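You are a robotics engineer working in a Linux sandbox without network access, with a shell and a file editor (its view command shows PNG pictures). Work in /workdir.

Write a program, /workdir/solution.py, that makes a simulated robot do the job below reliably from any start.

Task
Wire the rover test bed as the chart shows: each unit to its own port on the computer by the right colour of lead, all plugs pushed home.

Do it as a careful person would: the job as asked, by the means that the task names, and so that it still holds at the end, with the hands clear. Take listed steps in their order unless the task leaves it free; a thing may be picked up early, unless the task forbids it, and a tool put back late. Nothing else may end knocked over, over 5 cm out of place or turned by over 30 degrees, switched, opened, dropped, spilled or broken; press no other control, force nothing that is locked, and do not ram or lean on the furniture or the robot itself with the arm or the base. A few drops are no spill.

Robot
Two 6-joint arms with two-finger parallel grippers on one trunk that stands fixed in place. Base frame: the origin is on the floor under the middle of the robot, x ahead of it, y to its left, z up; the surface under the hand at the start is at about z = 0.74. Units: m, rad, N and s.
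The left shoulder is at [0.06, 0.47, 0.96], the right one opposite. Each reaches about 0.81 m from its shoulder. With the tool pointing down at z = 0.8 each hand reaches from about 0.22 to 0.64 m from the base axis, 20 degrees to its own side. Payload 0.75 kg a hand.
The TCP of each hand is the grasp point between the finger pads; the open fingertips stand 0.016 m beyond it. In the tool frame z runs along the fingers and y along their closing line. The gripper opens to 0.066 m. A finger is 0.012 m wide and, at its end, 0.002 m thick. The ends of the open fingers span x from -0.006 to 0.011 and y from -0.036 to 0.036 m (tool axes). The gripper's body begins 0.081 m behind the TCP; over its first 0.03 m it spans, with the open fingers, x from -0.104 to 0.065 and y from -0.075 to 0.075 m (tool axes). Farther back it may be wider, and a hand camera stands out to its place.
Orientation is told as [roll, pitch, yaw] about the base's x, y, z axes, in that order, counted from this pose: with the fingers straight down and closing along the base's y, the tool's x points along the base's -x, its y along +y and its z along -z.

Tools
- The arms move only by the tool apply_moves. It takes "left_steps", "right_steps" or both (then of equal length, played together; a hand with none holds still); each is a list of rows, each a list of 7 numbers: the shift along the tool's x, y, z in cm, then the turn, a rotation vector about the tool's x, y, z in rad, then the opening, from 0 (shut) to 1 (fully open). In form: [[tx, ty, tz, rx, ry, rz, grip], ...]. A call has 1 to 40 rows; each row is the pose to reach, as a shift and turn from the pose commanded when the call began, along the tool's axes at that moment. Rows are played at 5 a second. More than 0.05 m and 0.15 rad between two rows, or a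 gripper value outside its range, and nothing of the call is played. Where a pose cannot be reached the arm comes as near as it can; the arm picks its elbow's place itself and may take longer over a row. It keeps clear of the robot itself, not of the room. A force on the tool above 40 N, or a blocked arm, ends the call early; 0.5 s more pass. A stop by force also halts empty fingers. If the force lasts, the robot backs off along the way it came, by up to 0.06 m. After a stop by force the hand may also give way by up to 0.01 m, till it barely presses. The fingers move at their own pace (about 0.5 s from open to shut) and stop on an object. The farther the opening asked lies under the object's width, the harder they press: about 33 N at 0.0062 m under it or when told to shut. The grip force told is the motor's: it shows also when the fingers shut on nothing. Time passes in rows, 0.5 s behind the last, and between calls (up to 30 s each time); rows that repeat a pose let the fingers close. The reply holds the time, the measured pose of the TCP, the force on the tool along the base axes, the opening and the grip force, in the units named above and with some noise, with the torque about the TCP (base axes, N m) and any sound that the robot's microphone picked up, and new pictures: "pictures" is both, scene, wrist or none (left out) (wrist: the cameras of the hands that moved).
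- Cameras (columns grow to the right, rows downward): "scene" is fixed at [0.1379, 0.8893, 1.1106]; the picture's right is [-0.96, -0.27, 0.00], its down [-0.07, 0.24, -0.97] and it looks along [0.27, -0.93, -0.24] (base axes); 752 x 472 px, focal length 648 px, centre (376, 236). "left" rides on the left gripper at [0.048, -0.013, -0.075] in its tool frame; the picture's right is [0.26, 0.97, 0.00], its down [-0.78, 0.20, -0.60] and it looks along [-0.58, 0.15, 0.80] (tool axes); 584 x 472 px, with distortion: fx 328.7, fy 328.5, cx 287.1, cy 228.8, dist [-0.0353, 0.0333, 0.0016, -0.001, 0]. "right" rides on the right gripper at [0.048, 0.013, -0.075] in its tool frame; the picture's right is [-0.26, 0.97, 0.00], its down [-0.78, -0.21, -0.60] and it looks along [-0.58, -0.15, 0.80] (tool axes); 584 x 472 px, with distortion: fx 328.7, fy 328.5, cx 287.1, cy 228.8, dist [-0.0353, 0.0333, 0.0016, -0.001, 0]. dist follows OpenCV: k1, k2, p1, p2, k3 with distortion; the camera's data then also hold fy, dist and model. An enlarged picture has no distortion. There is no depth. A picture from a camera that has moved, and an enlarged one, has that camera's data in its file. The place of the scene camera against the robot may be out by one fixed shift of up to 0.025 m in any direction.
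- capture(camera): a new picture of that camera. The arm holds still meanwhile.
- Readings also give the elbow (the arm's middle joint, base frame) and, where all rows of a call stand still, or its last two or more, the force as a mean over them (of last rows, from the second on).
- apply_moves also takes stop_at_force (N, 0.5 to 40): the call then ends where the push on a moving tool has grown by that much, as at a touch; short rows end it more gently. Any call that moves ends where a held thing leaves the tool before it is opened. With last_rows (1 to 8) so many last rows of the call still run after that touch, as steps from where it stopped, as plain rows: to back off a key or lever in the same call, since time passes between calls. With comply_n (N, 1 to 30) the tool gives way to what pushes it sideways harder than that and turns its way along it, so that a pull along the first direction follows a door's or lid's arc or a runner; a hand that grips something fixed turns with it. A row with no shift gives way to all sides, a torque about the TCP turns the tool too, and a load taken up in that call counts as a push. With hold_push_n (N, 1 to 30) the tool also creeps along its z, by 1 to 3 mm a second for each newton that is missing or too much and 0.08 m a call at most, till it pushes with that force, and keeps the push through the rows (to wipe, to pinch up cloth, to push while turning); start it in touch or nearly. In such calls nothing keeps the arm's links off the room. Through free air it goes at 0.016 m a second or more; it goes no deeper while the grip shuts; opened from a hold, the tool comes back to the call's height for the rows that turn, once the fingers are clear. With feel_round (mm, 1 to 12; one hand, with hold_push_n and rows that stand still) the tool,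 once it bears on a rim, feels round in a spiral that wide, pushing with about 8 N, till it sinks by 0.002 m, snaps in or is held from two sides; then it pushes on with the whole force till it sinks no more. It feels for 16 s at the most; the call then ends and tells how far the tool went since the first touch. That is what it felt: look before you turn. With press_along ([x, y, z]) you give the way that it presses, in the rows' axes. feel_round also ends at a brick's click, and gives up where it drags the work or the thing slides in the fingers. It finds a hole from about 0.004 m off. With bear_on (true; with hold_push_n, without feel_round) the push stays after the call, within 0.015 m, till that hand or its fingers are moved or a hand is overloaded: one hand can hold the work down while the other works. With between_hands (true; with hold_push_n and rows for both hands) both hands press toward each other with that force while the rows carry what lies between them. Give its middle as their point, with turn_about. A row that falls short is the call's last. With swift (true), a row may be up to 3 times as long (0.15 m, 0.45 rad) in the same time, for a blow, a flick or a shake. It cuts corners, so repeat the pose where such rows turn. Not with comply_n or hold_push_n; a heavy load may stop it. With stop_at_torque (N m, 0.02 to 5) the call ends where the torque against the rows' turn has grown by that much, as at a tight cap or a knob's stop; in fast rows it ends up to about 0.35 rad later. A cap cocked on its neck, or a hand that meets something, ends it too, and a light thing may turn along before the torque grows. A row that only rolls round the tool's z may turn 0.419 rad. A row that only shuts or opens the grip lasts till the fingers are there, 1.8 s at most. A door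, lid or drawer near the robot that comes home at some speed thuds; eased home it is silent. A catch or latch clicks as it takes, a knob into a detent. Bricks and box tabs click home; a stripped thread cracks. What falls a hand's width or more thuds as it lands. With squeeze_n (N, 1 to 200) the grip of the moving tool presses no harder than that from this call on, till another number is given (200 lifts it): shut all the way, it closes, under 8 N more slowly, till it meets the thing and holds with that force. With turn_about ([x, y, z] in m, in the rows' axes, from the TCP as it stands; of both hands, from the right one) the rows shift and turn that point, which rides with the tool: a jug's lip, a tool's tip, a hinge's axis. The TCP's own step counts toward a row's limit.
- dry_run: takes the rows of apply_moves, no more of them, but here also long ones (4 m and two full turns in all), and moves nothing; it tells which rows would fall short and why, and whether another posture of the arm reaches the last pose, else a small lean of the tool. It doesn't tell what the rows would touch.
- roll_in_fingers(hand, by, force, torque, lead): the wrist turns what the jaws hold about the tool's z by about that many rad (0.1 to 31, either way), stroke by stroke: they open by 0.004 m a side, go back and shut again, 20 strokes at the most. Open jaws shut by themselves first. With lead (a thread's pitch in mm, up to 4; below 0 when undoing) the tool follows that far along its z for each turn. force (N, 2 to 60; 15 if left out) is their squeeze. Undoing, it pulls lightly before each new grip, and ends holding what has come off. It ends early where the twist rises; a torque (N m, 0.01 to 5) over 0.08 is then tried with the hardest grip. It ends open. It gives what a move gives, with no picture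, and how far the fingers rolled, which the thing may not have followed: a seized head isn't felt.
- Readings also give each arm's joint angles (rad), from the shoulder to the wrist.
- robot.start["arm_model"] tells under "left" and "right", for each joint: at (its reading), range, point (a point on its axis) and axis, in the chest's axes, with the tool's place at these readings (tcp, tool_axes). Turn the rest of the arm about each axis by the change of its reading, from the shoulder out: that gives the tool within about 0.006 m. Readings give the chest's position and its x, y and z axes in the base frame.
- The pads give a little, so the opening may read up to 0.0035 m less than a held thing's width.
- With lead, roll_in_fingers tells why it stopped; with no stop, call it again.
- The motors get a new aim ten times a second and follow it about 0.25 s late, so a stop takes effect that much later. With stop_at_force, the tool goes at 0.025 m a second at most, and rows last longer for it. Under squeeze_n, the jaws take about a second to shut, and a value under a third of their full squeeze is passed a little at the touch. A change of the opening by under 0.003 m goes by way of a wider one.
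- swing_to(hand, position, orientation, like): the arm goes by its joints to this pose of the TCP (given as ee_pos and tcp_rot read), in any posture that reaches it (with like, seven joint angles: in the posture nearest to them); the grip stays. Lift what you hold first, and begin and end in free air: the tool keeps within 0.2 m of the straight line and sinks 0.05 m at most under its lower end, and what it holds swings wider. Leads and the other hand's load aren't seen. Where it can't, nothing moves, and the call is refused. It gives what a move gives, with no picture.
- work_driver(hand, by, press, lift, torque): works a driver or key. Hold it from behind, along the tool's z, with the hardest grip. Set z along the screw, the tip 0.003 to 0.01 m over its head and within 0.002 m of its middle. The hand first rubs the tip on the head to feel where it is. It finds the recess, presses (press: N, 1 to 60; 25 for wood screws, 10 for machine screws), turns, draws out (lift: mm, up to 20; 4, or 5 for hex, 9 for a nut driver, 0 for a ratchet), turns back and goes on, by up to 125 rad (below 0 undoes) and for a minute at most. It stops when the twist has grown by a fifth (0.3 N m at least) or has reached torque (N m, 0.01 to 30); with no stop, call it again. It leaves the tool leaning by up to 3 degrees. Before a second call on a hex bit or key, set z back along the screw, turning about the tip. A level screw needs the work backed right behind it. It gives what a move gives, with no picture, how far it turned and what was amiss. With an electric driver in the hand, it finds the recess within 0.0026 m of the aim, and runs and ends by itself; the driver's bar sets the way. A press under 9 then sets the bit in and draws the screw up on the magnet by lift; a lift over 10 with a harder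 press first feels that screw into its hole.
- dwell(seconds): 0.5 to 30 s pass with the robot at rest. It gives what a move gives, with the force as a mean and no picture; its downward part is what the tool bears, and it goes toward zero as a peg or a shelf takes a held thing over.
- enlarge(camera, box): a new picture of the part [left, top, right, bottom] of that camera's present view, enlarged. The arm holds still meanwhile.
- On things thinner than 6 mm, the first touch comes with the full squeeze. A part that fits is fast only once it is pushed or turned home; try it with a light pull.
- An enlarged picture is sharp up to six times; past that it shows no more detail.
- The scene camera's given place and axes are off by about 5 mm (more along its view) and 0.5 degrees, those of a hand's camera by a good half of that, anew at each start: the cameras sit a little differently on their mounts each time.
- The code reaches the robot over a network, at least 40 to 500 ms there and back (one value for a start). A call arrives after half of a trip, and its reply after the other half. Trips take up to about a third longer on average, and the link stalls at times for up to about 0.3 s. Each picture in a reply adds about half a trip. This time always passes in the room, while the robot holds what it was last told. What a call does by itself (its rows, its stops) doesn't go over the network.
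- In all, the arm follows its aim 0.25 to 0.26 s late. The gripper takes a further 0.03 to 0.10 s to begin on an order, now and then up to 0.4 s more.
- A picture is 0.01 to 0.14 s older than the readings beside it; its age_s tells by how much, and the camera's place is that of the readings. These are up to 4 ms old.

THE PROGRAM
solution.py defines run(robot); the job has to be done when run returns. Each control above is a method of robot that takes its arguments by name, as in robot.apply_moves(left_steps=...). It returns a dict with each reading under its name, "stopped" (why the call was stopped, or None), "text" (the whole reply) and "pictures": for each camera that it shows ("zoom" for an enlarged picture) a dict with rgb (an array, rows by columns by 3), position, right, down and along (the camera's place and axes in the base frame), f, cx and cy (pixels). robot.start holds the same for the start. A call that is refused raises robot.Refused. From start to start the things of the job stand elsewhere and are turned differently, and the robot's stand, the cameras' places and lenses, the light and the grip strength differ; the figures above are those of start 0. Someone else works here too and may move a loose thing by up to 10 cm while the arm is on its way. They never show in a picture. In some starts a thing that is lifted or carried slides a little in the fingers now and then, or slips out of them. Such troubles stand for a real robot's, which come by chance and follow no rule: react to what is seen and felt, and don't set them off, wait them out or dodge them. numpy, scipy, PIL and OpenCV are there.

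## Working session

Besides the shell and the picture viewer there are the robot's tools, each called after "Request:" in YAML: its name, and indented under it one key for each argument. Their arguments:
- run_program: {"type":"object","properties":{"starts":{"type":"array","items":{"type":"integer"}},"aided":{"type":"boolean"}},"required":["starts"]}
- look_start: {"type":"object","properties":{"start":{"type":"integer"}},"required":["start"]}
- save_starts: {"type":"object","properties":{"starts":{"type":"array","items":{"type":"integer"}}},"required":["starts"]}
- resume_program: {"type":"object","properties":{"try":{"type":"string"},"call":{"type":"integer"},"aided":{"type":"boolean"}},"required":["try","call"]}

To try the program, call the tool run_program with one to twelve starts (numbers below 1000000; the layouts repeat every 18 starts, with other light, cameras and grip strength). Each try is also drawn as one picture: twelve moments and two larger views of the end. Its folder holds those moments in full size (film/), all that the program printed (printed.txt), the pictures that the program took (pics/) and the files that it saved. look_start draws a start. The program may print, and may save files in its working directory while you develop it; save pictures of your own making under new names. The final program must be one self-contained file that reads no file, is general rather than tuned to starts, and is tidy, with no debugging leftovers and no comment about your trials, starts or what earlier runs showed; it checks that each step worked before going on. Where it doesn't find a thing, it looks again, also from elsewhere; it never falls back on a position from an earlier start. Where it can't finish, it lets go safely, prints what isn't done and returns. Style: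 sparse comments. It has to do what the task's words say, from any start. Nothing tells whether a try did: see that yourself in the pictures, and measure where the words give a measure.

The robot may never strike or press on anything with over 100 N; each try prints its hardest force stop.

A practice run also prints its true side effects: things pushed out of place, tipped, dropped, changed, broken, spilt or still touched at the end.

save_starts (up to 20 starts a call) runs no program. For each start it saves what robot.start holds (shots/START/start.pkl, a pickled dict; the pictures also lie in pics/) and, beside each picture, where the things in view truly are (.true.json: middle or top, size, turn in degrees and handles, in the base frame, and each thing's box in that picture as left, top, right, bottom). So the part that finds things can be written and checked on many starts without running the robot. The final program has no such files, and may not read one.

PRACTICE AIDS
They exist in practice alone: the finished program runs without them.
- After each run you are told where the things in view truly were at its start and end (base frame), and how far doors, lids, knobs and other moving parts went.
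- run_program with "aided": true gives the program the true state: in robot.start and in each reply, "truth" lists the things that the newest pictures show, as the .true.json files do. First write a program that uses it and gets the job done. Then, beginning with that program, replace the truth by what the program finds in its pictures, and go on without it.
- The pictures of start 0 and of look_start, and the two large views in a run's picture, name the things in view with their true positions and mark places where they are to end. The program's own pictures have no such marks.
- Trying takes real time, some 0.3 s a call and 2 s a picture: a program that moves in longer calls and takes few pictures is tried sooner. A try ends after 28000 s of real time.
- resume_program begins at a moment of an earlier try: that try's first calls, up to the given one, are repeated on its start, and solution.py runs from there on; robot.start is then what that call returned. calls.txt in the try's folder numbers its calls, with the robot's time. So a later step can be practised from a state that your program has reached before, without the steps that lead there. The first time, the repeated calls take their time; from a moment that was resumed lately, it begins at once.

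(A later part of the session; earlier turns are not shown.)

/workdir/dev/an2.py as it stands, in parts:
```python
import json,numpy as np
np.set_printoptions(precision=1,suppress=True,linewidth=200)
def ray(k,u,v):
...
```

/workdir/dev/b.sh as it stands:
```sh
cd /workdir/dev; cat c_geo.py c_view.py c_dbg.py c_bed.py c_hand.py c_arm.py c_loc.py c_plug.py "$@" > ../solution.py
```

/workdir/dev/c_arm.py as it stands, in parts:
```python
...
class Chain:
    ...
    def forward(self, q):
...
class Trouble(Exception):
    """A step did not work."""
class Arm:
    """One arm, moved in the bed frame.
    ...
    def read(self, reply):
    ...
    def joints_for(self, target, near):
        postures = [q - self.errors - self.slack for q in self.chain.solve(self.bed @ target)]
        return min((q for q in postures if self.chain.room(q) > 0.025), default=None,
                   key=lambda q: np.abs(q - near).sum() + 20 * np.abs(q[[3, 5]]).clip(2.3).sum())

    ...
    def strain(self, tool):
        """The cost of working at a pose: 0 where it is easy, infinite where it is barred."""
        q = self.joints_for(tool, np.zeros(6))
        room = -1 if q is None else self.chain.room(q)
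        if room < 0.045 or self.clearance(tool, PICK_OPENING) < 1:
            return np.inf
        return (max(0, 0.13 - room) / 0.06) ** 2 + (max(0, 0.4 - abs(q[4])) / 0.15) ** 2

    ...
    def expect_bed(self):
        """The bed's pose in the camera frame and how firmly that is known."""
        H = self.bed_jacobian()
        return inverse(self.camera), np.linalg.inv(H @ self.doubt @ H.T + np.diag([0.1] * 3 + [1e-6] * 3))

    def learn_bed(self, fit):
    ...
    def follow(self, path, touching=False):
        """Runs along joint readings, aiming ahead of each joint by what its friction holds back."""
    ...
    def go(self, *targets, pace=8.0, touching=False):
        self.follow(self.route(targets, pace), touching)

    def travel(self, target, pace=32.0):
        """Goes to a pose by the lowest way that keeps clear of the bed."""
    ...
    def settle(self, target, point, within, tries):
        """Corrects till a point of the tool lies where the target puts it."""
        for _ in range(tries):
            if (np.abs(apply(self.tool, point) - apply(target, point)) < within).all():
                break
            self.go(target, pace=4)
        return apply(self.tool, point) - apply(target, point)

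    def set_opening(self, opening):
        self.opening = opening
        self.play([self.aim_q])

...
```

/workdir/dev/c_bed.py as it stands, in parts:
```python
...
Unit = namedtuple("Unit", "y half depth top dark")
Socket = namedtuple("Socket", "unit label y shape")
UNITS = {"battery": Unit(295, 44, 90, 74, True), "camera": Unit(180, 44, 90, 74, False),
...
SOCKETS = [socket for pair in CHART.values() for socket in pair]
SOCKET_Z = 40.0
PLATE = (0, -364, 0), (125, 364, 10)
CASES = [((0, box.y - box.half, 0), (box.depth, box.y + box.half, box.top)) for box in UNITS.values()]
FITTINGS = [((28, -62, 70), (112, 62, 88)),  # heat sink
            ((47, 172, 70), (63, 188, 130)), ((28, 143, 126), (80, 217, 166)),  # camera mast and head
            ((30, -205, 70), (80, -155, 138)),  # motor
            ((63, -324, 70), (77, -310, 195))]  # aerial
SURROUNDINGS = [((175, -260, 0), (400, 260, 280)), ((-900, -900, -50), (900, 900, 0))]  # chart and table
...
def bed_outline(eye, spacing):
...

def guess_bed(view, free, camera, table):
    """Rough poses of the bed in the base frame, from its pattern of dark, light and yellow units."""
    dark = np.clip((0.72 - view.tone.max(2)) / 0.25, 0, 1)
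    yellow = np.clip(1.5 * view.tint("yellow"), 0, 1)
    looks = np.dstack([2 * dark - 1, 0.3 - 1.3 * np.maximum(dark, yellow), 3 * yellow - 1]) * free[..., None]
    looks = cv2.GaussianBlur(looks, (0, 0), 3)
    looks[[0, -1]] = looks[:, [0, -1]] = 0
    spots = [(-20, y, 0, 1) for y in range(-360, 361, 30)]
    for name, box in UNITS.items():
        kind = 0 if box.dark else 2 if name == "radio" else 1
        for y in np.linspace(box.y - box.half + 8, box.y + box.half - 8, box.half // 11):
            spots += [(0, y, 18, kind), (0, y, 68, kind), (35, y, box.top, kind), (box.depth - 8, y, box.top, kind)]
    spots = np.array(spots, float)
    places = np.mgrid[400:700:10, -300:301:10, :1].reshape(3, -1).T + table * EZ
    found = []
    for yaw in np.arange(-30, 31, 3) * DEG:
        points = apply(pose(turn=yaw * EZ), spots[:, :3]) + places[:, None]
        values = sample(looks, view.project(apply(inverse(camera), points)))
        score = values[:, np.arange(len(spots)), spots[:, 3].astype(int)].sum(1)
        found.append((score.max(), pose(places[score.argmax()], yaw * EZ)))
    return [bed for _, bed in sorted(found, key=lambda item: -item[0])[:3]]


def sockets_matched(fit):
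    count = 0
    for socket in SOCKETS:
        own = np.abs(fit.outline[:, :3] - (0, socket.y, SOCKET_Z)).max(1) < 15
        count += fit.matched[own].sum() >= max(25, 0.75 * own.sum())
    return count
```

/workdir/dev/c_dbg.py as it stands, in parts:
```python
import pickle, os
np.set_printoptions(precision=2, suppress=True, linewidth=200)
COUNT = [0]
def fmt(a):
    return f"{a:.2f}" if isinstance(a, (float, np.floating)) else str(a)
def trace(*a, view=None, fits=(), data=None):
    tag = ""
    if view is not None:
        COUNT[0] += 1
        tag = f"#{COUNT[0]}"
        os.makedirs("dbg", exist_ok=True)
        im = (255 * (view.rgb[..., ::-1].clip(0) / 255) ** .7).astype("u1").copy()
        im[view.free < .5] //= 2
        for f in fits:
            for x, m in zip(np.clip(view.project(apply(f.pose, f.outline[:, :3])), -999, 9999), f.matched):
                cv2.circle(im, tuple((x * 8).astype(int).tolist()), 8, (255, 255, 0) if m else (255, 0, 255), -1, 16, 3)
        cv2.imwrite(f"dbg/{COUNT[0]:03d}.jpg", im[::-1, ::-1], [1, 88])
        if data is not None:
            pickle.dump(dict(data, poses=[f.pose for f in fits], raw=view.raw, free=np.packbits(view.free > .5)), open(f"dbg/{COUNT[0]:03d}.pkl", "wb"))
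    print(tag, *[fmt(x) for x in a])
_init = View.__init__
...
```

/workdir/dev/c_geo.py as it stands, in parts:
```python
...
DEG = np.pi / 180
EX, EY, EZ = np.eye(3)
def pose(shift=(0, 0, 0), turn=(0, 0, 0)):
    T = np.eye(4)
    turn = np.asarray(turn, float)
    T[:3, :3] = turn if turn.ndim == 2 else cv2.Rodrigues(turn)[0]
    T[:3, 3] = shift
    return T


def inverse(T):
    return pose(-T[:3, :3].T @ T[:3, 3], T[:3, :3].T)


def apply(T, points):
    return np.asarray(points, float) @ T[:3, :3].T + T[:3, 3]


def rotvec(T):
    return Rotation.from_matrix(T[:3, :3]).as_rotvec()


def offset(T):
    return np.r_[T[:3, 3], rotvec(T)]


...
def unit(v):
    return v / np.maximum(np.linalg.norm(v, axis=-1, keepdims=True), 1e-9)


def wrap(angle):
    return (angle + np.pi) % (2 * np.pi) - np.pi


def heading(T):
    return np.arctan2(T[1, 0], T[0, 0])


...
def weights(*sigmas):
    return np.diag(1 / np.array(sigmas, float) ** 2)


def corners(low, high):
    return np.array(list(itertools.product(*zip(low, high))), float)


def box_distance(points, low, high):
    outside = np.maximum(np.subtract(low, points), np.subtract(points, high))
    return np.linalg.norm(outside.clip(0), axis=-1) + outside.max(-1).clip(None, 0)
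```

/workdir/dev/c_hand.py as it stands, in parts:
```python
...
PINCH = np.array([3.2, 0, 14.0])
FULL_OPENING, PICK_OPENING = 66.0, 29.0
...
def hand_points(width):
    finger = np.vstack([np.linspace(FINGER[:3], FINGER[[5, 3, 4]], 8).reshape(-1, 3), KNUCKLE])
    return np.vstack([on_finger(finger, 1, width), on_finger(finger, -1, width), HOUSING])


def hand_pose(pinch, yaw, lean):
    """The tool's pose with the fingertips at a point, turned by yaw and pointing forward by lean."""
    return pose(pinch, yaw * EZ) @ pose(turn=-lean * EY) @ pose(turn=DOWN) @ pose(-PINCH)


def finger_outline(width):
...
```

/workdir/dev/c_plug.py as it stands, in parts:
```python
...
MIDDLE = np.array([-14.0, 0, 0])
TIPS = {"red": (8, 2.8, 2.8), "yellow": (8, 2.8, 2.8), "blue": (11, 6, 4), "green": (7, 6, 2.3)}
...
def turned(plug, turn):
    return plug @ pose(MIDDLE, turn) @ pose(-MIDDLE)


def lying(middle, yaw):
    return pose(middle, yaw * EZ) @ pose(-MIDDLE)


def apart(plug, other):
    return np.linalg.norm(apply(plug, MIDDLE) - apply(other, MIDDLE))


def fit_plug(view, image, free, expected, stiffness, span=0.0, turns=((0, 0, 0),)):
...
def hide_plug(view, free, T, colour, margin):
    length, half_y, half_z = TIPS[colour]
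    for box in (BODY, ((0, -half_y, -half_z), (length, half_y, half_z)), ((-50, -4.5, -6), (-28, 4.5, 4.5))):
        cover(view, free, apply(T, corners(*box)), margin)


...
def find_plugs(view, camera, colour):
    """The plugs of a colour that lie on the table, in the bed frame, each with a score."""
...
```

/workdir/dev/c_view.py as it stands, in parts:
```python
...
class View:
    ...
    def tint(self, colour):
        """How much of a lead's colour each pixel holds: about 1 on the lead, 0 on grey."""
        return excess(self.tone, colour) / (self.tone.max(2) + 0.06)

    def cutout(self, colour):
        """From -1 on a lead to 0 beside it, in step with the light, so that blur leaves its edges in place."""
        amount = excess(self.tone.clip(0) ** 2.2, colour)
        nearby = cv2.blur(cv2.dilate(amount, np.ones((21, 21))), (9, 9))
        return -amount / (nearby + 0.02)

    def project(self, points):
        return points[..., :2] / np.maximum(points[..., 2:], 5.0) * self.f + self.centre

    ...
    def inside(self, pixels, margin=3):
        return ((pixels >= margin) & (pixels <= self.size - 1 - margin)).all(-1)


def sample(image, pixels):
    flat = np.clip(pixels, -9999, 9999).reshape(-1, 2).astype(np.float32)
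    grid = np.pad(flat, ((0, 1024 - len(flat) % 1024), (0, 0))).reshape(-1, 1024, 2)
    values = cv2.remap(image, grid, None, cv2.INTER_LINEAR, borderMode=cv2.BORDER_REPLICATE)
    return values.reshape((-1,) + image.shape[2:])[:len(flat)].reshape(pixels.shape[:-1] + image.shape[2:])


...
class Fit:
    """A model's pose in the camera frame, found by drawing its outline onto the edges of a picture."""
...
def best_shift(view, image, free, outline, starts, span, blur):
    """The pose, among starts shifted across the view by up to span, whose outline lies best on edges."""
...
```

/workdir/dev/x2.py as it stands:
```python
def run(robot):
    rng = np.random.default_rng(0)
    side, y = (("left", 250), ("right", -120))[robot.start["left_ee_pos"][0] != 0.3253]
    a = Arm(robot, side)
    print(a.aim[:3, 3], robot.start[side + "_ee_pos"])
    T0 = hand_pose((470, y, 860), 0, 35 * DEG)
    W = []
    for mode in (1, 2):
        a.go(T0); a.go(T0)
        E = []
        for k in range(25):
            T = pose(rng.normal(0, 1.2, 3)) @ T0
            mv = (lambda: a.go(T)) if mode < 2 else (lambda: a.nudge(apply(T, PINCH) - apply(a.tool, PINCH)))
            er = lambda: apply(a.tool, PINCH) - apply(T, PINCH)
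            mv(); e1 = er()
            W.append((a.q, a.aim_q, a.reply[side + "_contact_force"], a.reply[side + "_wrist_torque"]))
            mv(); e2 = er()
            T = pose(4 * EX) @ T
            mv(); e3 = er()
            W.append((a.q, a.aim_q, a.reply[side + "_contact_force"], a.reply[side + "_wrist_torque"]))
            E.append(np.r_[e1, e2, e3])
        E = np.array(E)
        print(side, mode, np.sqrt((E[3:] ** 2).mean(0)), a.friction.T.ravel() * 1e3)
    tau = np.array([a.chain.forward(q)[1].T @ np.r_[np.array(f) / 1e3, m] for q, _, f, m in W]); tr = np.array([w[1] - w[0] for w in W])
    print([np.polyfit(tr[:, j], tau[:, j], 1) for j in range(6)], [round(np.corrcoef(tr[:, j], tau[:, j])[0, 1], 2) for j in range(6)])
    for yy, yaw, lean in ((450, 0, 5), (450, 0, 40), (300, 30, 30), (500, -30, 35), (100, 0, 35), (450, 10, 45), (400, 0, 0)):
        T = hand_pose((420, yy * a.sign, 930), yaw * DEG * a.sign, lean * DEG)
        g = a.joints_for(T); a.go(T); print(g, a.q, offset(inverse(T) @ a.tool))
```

```bash
cd /workdir; cat > dev/c_loc.py <<'E'
def calibrate_camera(arm):
    """Finds how the camera sits on the hand from the outline of the open fingers."""
    view = arm.look()
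    everywhere, outline, told = np.ones_like(view.grey), finger_outline(arm.width), inverse(arm.mount)
    start = best_shift(view, view.grey, everywhere, outline, [pose(d * EZ) @ told for d in (-6, -3, 0, 3, 6)], 8, 2)
    fit = Fit(view, view.grey, everywhere, lambda eye: outline, start, told,
              weights(3, 3, 3, 0.006, 0.006, 0.006), (6, 4, 3, 3), 0.08)
    trace("fingers", arm.side, fit.share, offset(fit.pose @ arm.mount) / U, view=view, fits=[fit])
    if fit.share < 0.9:
        return False
    arm.mount = inverse(fit.pose)
    return True


def first_sight(arm):
    view, camera, best = arm.look(), arm.bed @ arm.camera, None
    for bed in guess_bed(view, camera):
        T = inverse(camera) @ bed
        starts = [pose(depth * EZ, roll * DEG * EZ) @ T for depth in (-12, 0, 12) for roll in (-3, -1.5, 0, 1.5, 3)]
        T = best_shift(view, view.grey, view.free, bed_outline(inverse(T)[:3, 3], 2.5), starts, 18, 2.5)
        fit = Fit(view, view.grey, view.free, lambda eye: bed_outline(eye, 2), T, T,
                  weights(30, 30, 30, 0.06, 0.06, 0.06), (8, 6, 5, 4, 3, 3), 0.04)
        best = fit if best is None or fit.count > best.count else best
        if best.share > 0.9 and best.count > 200:
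            break
    sockets = sum(socket_share(best, socket) > 0.75 for socket in SOCKETS)
    trace("first", arm.side, best.count, best.share, sockets, offset(camera @ best.pose) / U, view=view, fits=[best])
    if best.share < 0.7 or sockets < 2:
        return False
    found = camera @ best.pose
    arm.bed = pose((found[0, 3], found[1, 3], TABLE), heading(found) * EZ)
    arm.learn_bed(best)
    return True


def sight_bed(arm, view, plugs):
    """Fits the bed to a picture, leaving out the plugs, and corrects the arm's pose by it."""
    expected, stiffness = arm.expect_bed()
    eye, free = arm.camera[:3, 3], view.free.copy()
    for colour, plug in plugs:
        hide_plug(view, free, expected @ plug, colour, 0.8)
    points = apply(expected, bed_outline(eye, 2)[:, :3])
    points = points[view.inside(view.project(points)) & (sample(free, view.project(points)) > 0.5)]
    if len(points) < 12:
        trace("no bed", view=view)
        return None
    scale = view.f / np.median(points[:, 2])
    spacing, fits = float(np.clip(4 / scale, 0.6, 2.5)), []
    for span in (0, 4, 12 + 8 / scale):
        start = expected
        if span:
            starts = [pose(d * span * EZ, r * DEG * EZ) @ expected for d in (-0.5, 0, 0.5) for r in (-1.5, 0, 1.5)]
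            start = best_shift(view, view.grey, free, bed_outline(eye, spacing), starts, span,
                               max(1.5, span * scale / 12))
        fits.append(Fit(view, view.grey, free, lambda eye: bed_outline(eye, spacing), start, expected,
                        stiffness / 2, (5 + scale, 4 + scale / 2, 4, 3, 3), 0.035))
        if fits[-1].share > 0.8:
            break
    fit = max(fits, key=lambda fit: fit.count * (1.1 if fit is fits[0] else 1))
    before = arm.tool #D
    good = fit.count >= 35 and fit.share > 0.55
    if good:
        arm.learn_bed(fit)
    trace("  bed", arm.side, len(fits), fit.count, fit.share, (arm.tool - before)[:3, 3], rotvec(arm.tool @ inverse(before)) / DEG, "" if good else "POOR", view=view, fits=[fit])
    return fit if good else None


E
python3 - <<'E'
s=open('/workdir/dev/c_bed.py').read()
s=s[:s.index('def sockets_matched')]+'''def socket_share(fit, socket):
    own = np.abs(fit.outline[:, :3] - (0, socket.y, SOCKET_Z)).max(1) < 15
    return fit.matched[own].sum() / max(30, own.sum())


'''
s=s.replace("def guess_bed(view, free, camera, table)","def guess_bed(view, camera)").replace("* free[..., None]","* view.free[..., None]").replace("table * EZ","TABLE * EZ").replace("SOCKET_Z = 40.0","TABLE, SOCKET_Z = 740.0, 40.0")
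a=s.index('Socket = namedtuple');b=s.index('UNITS =')
s=s[:a]+'Socket = namedtuple("Socket", "colour unit label y shape")\n'+s[b:]
a=s.index('CHART =');b=s.index('TABLE,')
s=s[:a]+'''SOCKETS = [Socket("red", "battery", "BATTERY", 295, "round"), Socket("red", "computer", "POWER", 23, "round"),
           Socket("blue", "camera", "CAMERA", 180, "square"), Socket("blue", "computer", "CAMERA", 69, "square"),
           Socket("yellow", "computer", "DRIVE", -69, "round"), Socket("yellow", "motor", "MOTOR", -180, "round"),
           Socket("green", "computer", "RADIO", -23, "flat"), Socket("green", "radio", "RADIO", -295, "flat")]
CHART = {left.colour: (left, right) for left, right in zip(SOCKETS[::2], SOCKETS[1::2])}
'''+s[b:]
open('/workdir/dev/c_bed.py','w').write(s)
s=open('/workdir/dev/c_dbg.py').read()
s=s.replace("COUNT = [0]","COUNT = [0]\nU = np.array([1, 1, 1, DEG, DEG, DEG])\nLOG = []").replace("precision=2","precision=1").replace("print(tag, *[fmt(x) for x in a])","print(tag, *[fmt(x) for x in a], file=open('log.txt', 'a'))")
open('/workdir/dev/c_dbg.py','w').write(s)
E
cat > dev/c_job.py <<'E'
Move = namedtuple("Move", "cost arm lean plug socket spot")
LEANS = np.arange(12, 46, 3) * DEG
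RELAY_LEANS = np.arange(-18, 46, 6) * DEG
CARRY_Z = 66.0


def seat(socket, x=0.0):
    return pose((x, socket.y, SOCKET_Z))


def upright(plug):
    """The plug's pose without its roll."""
    left = unit(np.cross(EZ, plug[:3, 0]))
    return pose(plug[:3, 3], np.c_[plug[:3, 0], left, np.cross(plug[:3, 0], left)])


def gripping(plug, lean, place=(-15, 0, 1)):
    return upright(plug) @ hand_pose(place, 0, lean)


def backed_off(tool, distance=55):
    return tool @ pose(-distance * EZ)


def lifted(plug):
    return pose((CARRY_Z - plug[2, 3]) * EZ) @ plug @ pose(-15 * EX)


class Wiring:
    def __init__(self, robot):
        self.arms = [Arm(robot, "left"), Arm(robot, "right")]
        self.loose = {colour: [] for colour in CHART}
        self.cables = {colour: np.zeros((0, 3)) for colour in CHART}
        self.plugged = {}
        self.failures = dict.fromkeys(SOCKETS, 0)

    # Looking

    def stand(self, arm, place=(240, 310, 1090), yaw=-50, lean=-10):
        """Takes an empty hand to a pose of the base frame, given as for the left side."""
        target = inverse(arm.bed) @ hand_pose(np.multiply(place, (1, arm.sign, 1)), yaw * arm.sign * DEG, lean * DEG)
        if np.abs(target - arm.tool).max() > 15 or arm.opening < FULL_OPENING:
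            arm.opening = FULL_OPENING
            arm.travel(target, pace=40)

    def prepare(self):
        for arm in sorted(self.arms, key=lambda arm: -arm.sign * arm.tool[1, 3]):
            self.stand(arm, (310, 360, 1020), 0, 0)
        middle = 0
        for arm in self.arms:
            for spot in (((380, 480, 870), 20, 0), ((300, 420, 930), 0, -25), ((300, 200, 930), -20, -25),
                         ((340, 520, 870), 40, -15)):
                self.stand(arm, *spot)
                if calibrate_camera(arm):
                    break
            for x, y, z in ((370, 100, 900), (360, 30, 920), (370, 200, 900), (320, 100, 980), (320, 250, 980)):
                self.stand(arm, (x, max(0, y + arm.sign * middle), z), -10, 10)
                if first_sight(arm):
                    break
            else:
                raise Trouble("the test bed was not found")
            middle = arm.bed[1, 3]
            self.note_obstacles(arm)
            for y, yaw, lean in ((100, -10, 40), (240, 10, 15)):
                target = hand_pose((-70, y * arm.sign, 75), yaw * arm.sign * DEG, lean * DEG)
                if arm.strain(target) < np.inf:
                    arm.travel(target)
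                    self.look(arm)
            self.stand(arm)

    def note_obstacles(self, *arms):
        plugs = [tuple(apply(seat(socket), [(-55, -9, -9), (0, 9, 7)])) for socket in self.plugged]
        for arm in arms:
            arm.obstacles = [PLATE] + CASES + FITTINGS + SURROUNDINGS + plugs

    def seated(self):
        return [(socket.colour, seat(socket)) for socket in self.plugged]

    def look(self, arm):
        view = arm.look()
        sight_bed(arm, view, self.seated())
        for colour, plug in self.seated():
            hide_plug(view, view.free, inverse(arm.camera) @ plug, colour, 3)
        return view

    def note_plugs(self, sights):
        """Brings the loose plugs and their cables up to date with some pictures and their cameras."""
        def shown(points):
            pixels = [(view, view.project(apply(inverse(camera), points))) for view, camera in sights]
            return np.array([view.inside(at) & (sample(view.free, at) > 0.5) for view, at in pixels])

        for colour, sockets in CHART.items():
            found = [(score - np.linalg.norm((camera - plug)[:3, 3]) / 1500, plug)
                     for view, camera in sights for score, plug, _ in find_plugs(view, camera, colour)]
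            unseen = [plug for plug in self.loose[colour]
                      if not shown(apply(plug, corners((-45, -14, 0), (5, 14, 7)))).all(1).any()]
            plugs = []
            for plug in [plug for _, plug in sorted(found, key=lambda item: -item[0])] + unseen:
                if all(apart(plug, other) > 22 for other in plugs):
                    plugs.append(plug)
            self.loose[colour] = plugs[:sum(socket not in self.plugged for socket in sockets)]
            cable = [self.cables[colour][~shown(self.cables[colour]).any(0)]]
            self.cables[colour] = np.vstack(cable + [cable_points(view, camera, colour) for view, camera in sights])
            if len(plugs) != len(self.loose[colour]): trace("EXTRA", colour, [(s, offset(p) / U) for s, p in found]) #D

    def missing(self, colour):
        return sum(socket not in self.plugged for socket in CHART[colour]) - len(self.loose[colour])

    def survey(self):
        for arm in self.arms:
            self.stand(arm)
        self.note_plugs([(self.look(arm), arm.camera) for arm in self.arms])
        trace("survey", self.arms[0].reply["time"], *[f"{c[0]}({p[0,3]:.0f},{p[1,3]:.0f},{heading(p)/DEG:.0f})" for c in CHART for p in self.loose[c]], [c for c in CHART if self.missing(c)])

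    def search(self):
        """Looks from other places till no plug is missing."""
        spots = (((330, 380, 1020), 10, 0), ((330, 110, 1000), -25, 0), ((260, 150, 1020), -20, -22),
                 ((280, 430, 1020), 15, -22), ((420, 470, 1000), 25, 0), ((380, 230, 920), 0, 0))
        for spot, arm in itertools.product(spots, self.arms):
            if any(self.missing(colour) for colour in CHART):
                trace("search", arm.side, spot)
                self.stand(arm, *spot)
                self.note_plugs([(self.look(arm), arm.camera)])
                self.stand(arm)

    def sight_held(self, arm, colour):
        """Measures how the plug sits in the fingers and where the bed is; gives the bed's fit."""
        if arm.width < 10:
            raise Trouble("the plug has slipped out")
        view = arm.look(apply(arm.tool @ arm.held, (0, 0, 2)), 1.7)
        image, everywhere = view.cutout(colour), np.ones_like(view.grey)
        ahead = unit(arm.held[:3, 0] * (1, 0, 1))
        expected = inverse(arm.mount) @ pose(arm.held[:3, 3] * (1, 0, 1), np.c_[ahead, EY, np.cross(ahead, EY)])
        for span, pitches in ((3, (0,)), (8, range(-30, 31, 6))):
            fit = fit_plug(view, image, everywhere, expected, weights(3, 0.5, 3, 0.01, 0.15, 0.01), span,
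                           [pitch * DEG * EY for pitch in pitches])
            if fit.share > 0.75:
                break
        trace("  held", fit.count, fit.share, apply(inverse(arm.mount @ fit.pose), PINCH), rotvec(inverse(expected) @ fit.pose) / DEG, view=view, fits=[fit], data=dict(colour=colour, expected=expected))
        if fit.share < 0.55:
            raise Trouble("the plug does not sit well in the fingers")
        arm.held = arm.mount @ fit.pose
        return sight_bed(arm, view, self.seated() + [(colour, arm.tool @ arm.held)])

    # Planning

    def pick_cost(self, arm, plug, lean):
        tool = gripping(plug, lean)
        cost = arm.strain(tool)
        if cost == np.inf or np.inf in (arm.strain(backed_off(tool)), arm.strain(gripping(lifted(plug), lean))):
            return np.inf
        points = apply(tool, hand_points(PICK_OPENING))
        for other in itertools.chain(*self.loose.values()):
            if 10 < apart(plug, other) < 130:
                cost += max(0, 4 - box_distance(apply(inverse(other), points), (-36, -8.5, -7), (8, 8.5, 7)).min())
        return 0.6 * cost

    def socket_costs(self, arm, socket):
        costs = [max(arm.strain(gripping(seat(socket, x), lean)) for x in (-45, 0)) for lean in LEANS]
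        reached = [arm.joints_for(gripping(seat(socket, 14), lean), np.zeros(6)) is not None for lean in LEANS]
        return np.where(reached, costs + ((LEANS - 32 * DEG) / 0.3) ** 2, np.inf)

    def direct_move(self, plug, socket, socket_costs):
        best = Move(np.inf, None, None, plug, socket, None)
        options = [(cost, arm, lean) for arm in self.arms for lean, cost in zip(LEANS, socket_costs[arm])]
        for cost, arm, lean in sorted(options, key=lambda option: option[0]):
            if cost < best.cost - 0.1:
                cost += self.pick_cost(arm, plug, lean)
                best = Move(cost, arm, lean, plug, socket, None) if cost < best.cost else best
        return best

    def other_end(self, plug, socket):
        ends = [seat(other) for other in CHART[socket.colour] if other in self.plugged]
        ends += [other for other in self.loose[socket.colour] if apart(plug, other) > 20]
        return ends[0] if ends else None

    def crowding(self, plug, colour):
        """A cost for other leads that lie close to a plug."""
        cables = np.vstack([self.cables[other] for other in CHART if other != colour])
        gap = box_distance(apply(inverse(plug), cables), (-30, -8, -20), (0, 8, 20)).min(initial=99)
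        return np.clip(25 - gap, 0, 25) / 10

    def relay_move(self, plug, socket, socket_costs):
        """Lays the plug down where it can be taken better."""
        picks = [(self.pick_cost(arm, plug, lean) + abs(lean - 0.3), arm, lean)
                 for arm in self.arms for lean in RELAY_LEANS]
        picks = sorted((pick for pick in picks if pick[0] < np.inf), key=lambda pick: pick[0])
        other, spots = self.other_end(plug, socket), []
        for x, y, yaw in itertools.product((-70, -100, -130, -165), range(-330, 331, 30), (-35, 0, 35)):
            spot = lying((x, y, 7), yaw * DEG)
            cost = (apart(spot, plug) + apart(spot, seat(socket))) / 200 + self.crowding(spot, socket.colour)
            if other is not None:
                cost += max(0, apart(spot, other) - 290) / 15 + max(0, 80 - apart(spot, other)) / 10
            spots.append((cost + abs(yaw) / 100, spot))
        best = Move(np.inf, None, None, plug, socket, None)
        for cost, spot in sorted(spots, key=lambda item: item[0])[:150]:
            if not picks or cost + picks[0][0] > best.cost - 0.5:
                break
            onward = None
            for pick, arm, lean in picks:
                total = cost + pick + (onward or 0)
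                total += self.pick_cost(arm, spot, lean) if total < best.cost else 0
                if total < best.cost and onward is None:
                    middle = abs(apply(arm.bed, spot[:3, 3])[1])
                    onward = min(self.direct_move(spot, socket, socket_costs).cost, 15 + middle / 20)
                    total += onward
                if total < best.cost:
                    best = Move(total, arm, lean, plug, socket, spot)
        return best

    def pairings(self, colour):
        """Which loose plug goes to which socket, so that the lead does not cross itself."""
        plugs, sockets = self.loose[colour], [socket for socket in CHART[colour] if socket not in self.plugged]
        if len(plugs) == 2:
            left = np.cross(EZ, plugs[0][:3, 0] + plugs[1][:3, 0] + 0.7 * EX)
            return zip(sorted(plugs, key=lambda plug: -plug[:3, 3] @ left), sockets)
        return [(plug, min(sockets, key=lambda socket: apart(plug, seat(socket)))) for plug in plugs]

    def order_cost(self, plug, socket):
        other = self.other_end(plug, socket)
        cost = self.crowding(plug, socket.colour) + 3 * self.failures[socket]
        if other is None:
            return cost + 20
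        if len(self.loose[socket.colour]) == 2:
            side = 1 if socket == CHART[socket.colour][0] else -1
            cost += 2 + np.clip(100 - side * (socket.y - other[1, 3]), 0, 200) / 15
            cost += max(0, apart(seat(socket), other) - 250) / 100
        left, right = CHART[socket.colour]
        depth = 130 if left.y - right.y > 200 else 200
        others = [apply(plug, MIDDLE) for colour in CHART if colour != socket.colour for plug in self.loose[colour]]
        return cost + sum(right.y - 30 < y < left.y + 30 and x > -depth for x, y, _ in others)

    def plan(self, plug, socket):
        costs = {arm: self.socket_costs(arm, socket) for arm in self.arms}
        move = self.direct_move(plug, socket, costs)
        if move.cost > min(cost.min() for cost in costs.values()) + 8:
            relay = self.relay_move(plug, socket, costs)
            move = relay if relay.cost < move.cost else move
        trace("plan", socket.colour, socket.label, socket.y, move.arm and move.arm.side, move.cost, move.lean and move.lean / DEG, offset(plug) / U, None if move.spot is None else offset(move.spot) / U)
        return move

    def choose(self):
        pairs = [pair for colour in CHART for pair in self.pairings(colour)]
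        for pair in sorted(pairs, key=lambda pair: self.order_cost(*pair)):
            move = self.plan(*pair)
            if move.arm:
                return move
        return None

    # Handling

    def approach(self, move):
        """Brings the hand over the plug; gives the move anew for where the plug lies now."""
        arm, colour = move.arm, move.socket.colour
        for _ in range(3):
            arm.travel(backed_off(gripping(move.plug, move.lean)))
            view = self.look(arm)
            found = [plug for _, plug, _ in find_plugs(view, arm.camera, colour) if apart(plug, move.plug) < 60]
            if not found:
                raise Trouble(f"the {colour} plug is not where it was seen")
            plug = min(found, key=lambda plug: apart(plug, move.plug))
            trace("  hover", offset(inverse(move.plug) @ plug) / U)
            if apart(plug, move.plug) < 15 and abs(wrap(heading(plug) - heading(move.plug))) < 0.25:
                return move._replace(plug=plug)
            self.loose[colour] = [plug if other is move.plug else other for other in self.loose[colour]]
            move = self.plan(plug, move.socket)
            if move.arm is not arm:
                break
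        raise Trouble(f"the {colour} plug has moved")

    def pick(self, move):
        arm, colour, plug = move.arm, move.socket.colour, move.plug
        arm.opening = 44
        arm.go(backed_off(gripping(plug, move.lean), 28), pace=12)
        view = arm.look(apply(plug, MIDDLE), 2.2)
        image, stiffness = view.cutout(colour), weights(10, 10, 4, 0.15, 0.15, 0.2)
        fits = [fit_plug(view, image, view.free, inverse(arm.camera) @ turned(plug, roll * DEG * EX), stiffness, 5)
                for roll in (0, -25, 25, 90)]
        fit = max(fits, key=lambda fit: fit.share + 0.04 * (fit is fits[0]))
        trace("  near", [round(f.share, 2) for f in fits], fit.count, offset(inverse(plug) @ arm.camera @ fit.pose) / U, offset(arm.camera @ fit.pose) / U, view=view, fits=[fit], data=dict(colour=colour, camera=arm.camera, plug=plug))
        if fit.share < 0.45:
            raise Trouble(f"the {colour} plug is not seen well")
        plug = arm.camera @ fit.pose
        place = ((-15, -19, -11)[self.failures[move.socket] % 3], 0, 1 + (self.crowding(plug, colour) > 1.2) * 1.5)
        target = gripping(plug, move.lean, place)
        arm.set_opening(PICK_OPENING)
        arm.go(backed_off(target, 16), target, pace=6)
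        miss = arm.settle(target, PINCH, (1.5, 1.5, 1), 3)
        arm.set_opening(0)
        trace("  grip", miss, arm.width, arm.force)
        if not 11.5 < arm.width < 18:
            raise Trouble(f"the fingers did not close on the {colour} plug alone")
        arm.held = inverse(arm.tool) @ upright(plug)
        arm.go(pose(8 * EZ) @ arm.tool, lifted(upright(plug)) @ inverse(arm.held), pace=15)

    def let_go(self, arm):
        arm.held = None
        arm.follow([arm.q], touching=True)
        arm.set_opening(max(arm.opening, PICK_OPENING))
        if arm.tool[2, 3] < 100:
            ways = backed_off(arm.tool), pose((-20, 0, 45)) @ arm.tool, pose(30 * EZ) @ arm.tool
            arm.go(next((T for T in ways if arm.strain(T) < np.inf), ways[-1]), pace=12, touching=True)

    def lay(self, arm, spot):
        if arm.tool[2, 3] > 40:
            arm.travel(pose((CARRY_Z - 7) * EZ) @ spot @ inverse(arm.held), pace=20)
        arm.go(pose(12 * EZ) @ spot @ inverse(arm.held), pace=15)
        arm.go(pose(1.5 * EZ) @ spot @ inverse(arm.held), pace=5, touching=True)
        self.let_go(arm)

    def push(self, arm, socket, aside):
        """Pushes the plug on in steps till it snaps home or goes no farther."""
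        touch = -TIPS[socket.colour][0]
        arm.heard = ""
        for x in np.arange(touch + 4, 17, 3.5):
            target = pose(aside) @ seat(socket, x) @ inverse(arm.held)
            if arm.joints_for(target, arm.q) is None:
                break
            arm.go(target, pace=2.5, touching=True)
            depth = (arm.tool @ arm.held)[0, 3]
            trace("  push", x, offset(inverse(seat(socket)) @ arm.tool @ arm.held) / U, arm.force, arm.heard)
            LOG.append((arm.side, arm.q, arm.aim_q, arm.friction.copy(), arm.force, arm.reply[arm.side + "_wrist_torque"], arm.chain.forward(arm.q)[1])) #D
            if "snap" in arm.heard:
                return True
            if np.linalg.norm(arm.force) > 31 or (depth < touch + 3 and x > depth + 7):
                break
        return False

    def plug_in(self, arm, socket):
        colour, length = socket.colour, TIPS[socket.colour][0]

        def before(gap, aside=(0, 0, 0)):
            return pose(aside) @ seat(socket, -length - gap) @ inverse(arm.held)

        arm.travel(before(38, (CARRY_Z - SOCKET_Z) * EZ), pace=20)
        for aside in np.array([(0, 0, 0), (0, 0, 0), (0, 0, 1.2), (0, 0, -1.2), (0, 1.2, 0), (0, -1.2, 0)]):
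            arm.go(before(22))
            fit = self.sight_held(arm, colour)
            if apply(inverse(arm.held), PINCH)[0] > -8 or arm.joints_for(before(-length - 10), arm.q) is None:
                raise Trouble(f"the {colour} plug has slid in the fingers")
            if not fit or socket_share(fit, socket) < 0.6:
                trace("  SOCKET POOR", fit and socket_share(fit, socket))
            arm.go(before(8, aside), pace=5)
            self.sight_held(arm, colour)
            miss = arm.settle(before(2.5, aside), apply(arm.held, length * EX), (1.5, 0.55, 0.55), 6)
            trace("  settled", miss, arm.q)
            if self.push(arm, socket, aside):
                break
            trace("  NOSNAP")
            arm.go(pose(-5 * EX) @ arm.tool, pace=3, touching=True)
            arm.go(before(5), pace=3, touching=True)
        else:
            raise Trouble(f"the {colour} plug did not go into {socket.label}")
        self.plugged[socket] = arm, backed_off(arm.tool)
        self.let_go(arm)
        self.note_obstacles(*self.arms)

    def inspect(self, socket):
        """How far the plug stands out of its socket; None where it is not in it."""
        arm, viewpoint = self.plugged[socket]
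        arm.opening = FULL_OPENING
        arm.travel(viewpoint)
        view = arm.look(apply(seat(socket), (-8, 0, 0)), 1.8)
        sight_bed(arm, view, self.seated())
        fit = fit_plug(view, view.cutout(socket.colour), view.free, inverse(arm.camera) @ seat(socket),
                       weights(5, 0.05, 0.01, 0.02, 0.02, 0.02), 5)
        trace("  inspect", socket.label, fit.count, fit.share, offset(inverse(seat(socket)) @ arm.camera @ fit.pose) / U, view=view, fits=[fit], data=dict(colour=socket.colour, camera=arm.camera, plug=seat(socket)))
        return -(arm.camera @ fit.pose)[0, 3] if fit.share > 0.5 else None

    def carry_out(self, move):
        arm = move.arm
        try:
            move = self.approach(move)
            self.pick(move)
            self.loose[move.socket.colour] = [plug for plug in self.loose[move.socket.colour] if apart(plug, move.plug) > 25]
            if move.spot is None:
                self.plug_in(arm, move.socket)
                self.inspect(move.socket)
            else:
                self.lay(arm, move.spot)
                self.loose[move.socket.colour].append(move.spot)
        except Trouble as trouble:
            print(f"Trying again: {trouble}.")
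            trace("TROUBLE", trouble)
            self.failures[move.socket] += 1
            self.recover(arm)

    def recover(self, arm):
        if arm.held is not None and arm.width > 10:
            plug = arm.tool @ arm.held
            spots = [lying((min(plug[0, 3] - 14, x), plug[1, 3] + y * arm.sign, 7), heading(plug))
                     for y in (0, 40, 80, -40) for x in (-95, -70, -120)]
            spots = [spot for spot in spots if arm.strain(pose(3 * EZ) @ spot @ inverse(arm.held)) < np.inf]
            if spots:
                return self.lay(arm, spots[0])
        self.let_go(arm)

    def wire(self):
        self.prepare()
        for _ in range(24):
            if len(self.plugged) == len(SOCKETS):
                break
            self.survey()
            if _ == 0: self.search()
            move = self.choose()
            if move is None or self.missing(move.socket.colour):
                self.search()
                move = self.choose()
            if move is None:
                break
            self.carry_out(move)
        for arm in self.arms:
            self.stand(arm)


def run(robot):
    import time; t0 = time.time() #D
    job = Wiring(robot)
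    try:
        job.wire()
    finally:
        pickle.dump(LOG, open("log.pkl", "wb")) #D
        print(len(job.plugged), "plugged", round(time.time() - t0), "s real", round(time.process_time()), "cpu") #D
E
cat >> dev/c_plug.py <<'E'
def cable_points(view, camera, colour):
    """Where a lead covers the table, in the bed frame."""
    pixels = np.argwhere(view.tint(colour) * view.free > 0.4)[:, ::-1]
    rays = view.rays(pixels) @ camera[:3, :3].T
    rays = rays[rays[:, 2] < -0.2]
    points = camera[:3, 3] + rays * (4 - camera[2, 3]) / rays[:, 2:]
    return np.unique((points[(points[:, 0] < -5) & (np.abs(points[:, 1]) < 600)] / 4).round(), axis=0) * 4


E
sh dev/b.sh c_job.py; python3 -c "import solution"
```

```text
(no output)
```

Request:
run_program:
  starts: [0,2]
  aided: false

```text
start 0: the program ran to its end; ended at 713 s after 564 calls; force stops 0; side effects: none; picture: runs/015_start0/film.png
truly, at the start (base frame, m): blue lead middle [0.254, -0.024, 0.746]; blue plug middle [0.343, 0.059, 0.747], turned -80.0 degrees; blue plug middle [0.367, -0.069, 0.747], turned -79.0 degrees; red lead middle [0.314, 0.267, 0.743]; red plug middle [0.426, 0.31, 0.747], turned -102.0 degrees; red plug middle [0.399, 0.183, 0.747], turned -102.0 degrees; green lead middle [0.324, -0.081, 0.743]; green plug middle [0.431, -0.028, 0.747], turned -97.0 degrees; green plug middle [0.416, -0.157, 0.747], turned -97.0 degrees; yellow lead middle [0.261, 0.072, 0.743]; yellow plug middle [0.358, 0.142, 0.747], turned -87.0 degrees; yellow plug middle [0.364, 0.012, 0.747], turned -87.0 degrees
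truly, at the end (base frame, m): blue lead middle [0.371, 0.205, 0.761]; blue plug middle [0.472, 0.26, 0.78], turned -90.0 degrees; blue plug middle [0.472, 0.149, 0.78], turned -90.0 degrees; red lead middle [0.398, 0.239, 0.767]; red plug middle [0.471, 0.375, 0.78], turned -89.0 degrees; red plug middle [0.471, 0.103, 0.78], turned -90.0 degrees; green lead middle [0.397, -0.079, 0.768]; green plug middle [0.47, 0.057, 0.78], turned -89.0 degrees; green plug middle [0.47, -0.214, 0.78], turned -93.0 degrees; yellow lead middle [0.372, -0.043, 0.761]; yellow plug middle [0.47, 0.011, 0.78], turned -90.0 degrees; yellow plug middle [0.47, -0.099, 0.781], turned -91.0 degrees
Trying again: the green plug did not go into RADIO.
Trying again: the yellow plug did not go into MOTOR.
8 plugged 1159 s real 49 cpu

start 2: the program ran to its end; ended at 449 s after 320 calls; force stops 0; side effects: none; picture: runs/015_start2/film.png
truly, at the start (base frame, m): blue lead middle [0.281, -0.103, 0.743]; blue plug middle [0.398, -0.073, 0.747], turned -108.0 degrees; blue plug middle [0.358, -0.197, 0.747], turned -108.0 degrees; red lead middle [0.341, 0.311, 0.743]; red plug middle [0.457, 0.343, 0.747], turned -108.0 degrees; red plug middle [0.417, 0.219, 0.747], turned -108.0 degrees; green lead middle [0.344, -0.332, 0.743]; green plug middle [0.461, -0.315, 0.747], turned -115.0 degrees; green plug middle [0.408, -0.433, 0.747], turned -115.0 degrees; yellow lead middle [0.275, 0.071, 0.743]; yellow plug middle [0.353, 0.162, 0.747], turned -73.0 degrees; yellow plug middle [0.39, 0.038, 0.747], turned -73.0 degrees; wiring chart middle [0.737, -0.012, 0.873], turned -84.0 degrees
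truly, at the end (base frame, m): blue lead middle [0.419, -0.104, 0.766]; blue plug middle [0.454, 0.054, 0.756], turned -61.0 degrees; blue plug middle [0.476, -0.253, 0.748], turned -22.0 degrees; red lead middle [0.397, 0.14, 0.763]; red plug middle [0.47, 0.274, 0.78], turned -88.0 degrees; red plug middle [0.47, 0.004, 0.78], turned -92.0 degrees; green lead middle [0.399, -0.177, 0.76]; green plug middle [0.47, -0.043, 0.78], turned -89.0 degrees; green plug middle [0.47, -0.314, 0.778], turned -92.0 degrees; yellow lead middle [0.372, -0.144, 0.761]; yellow plug middle [0.47, -0.089, 0.781], turned -90.0 degrees; yellow plug middle [0.471, -0.2, 0.78], turned -90.0 degrees
Trying again: the plug has slipped out.
8 plugged 705 s real 31 cpu
```

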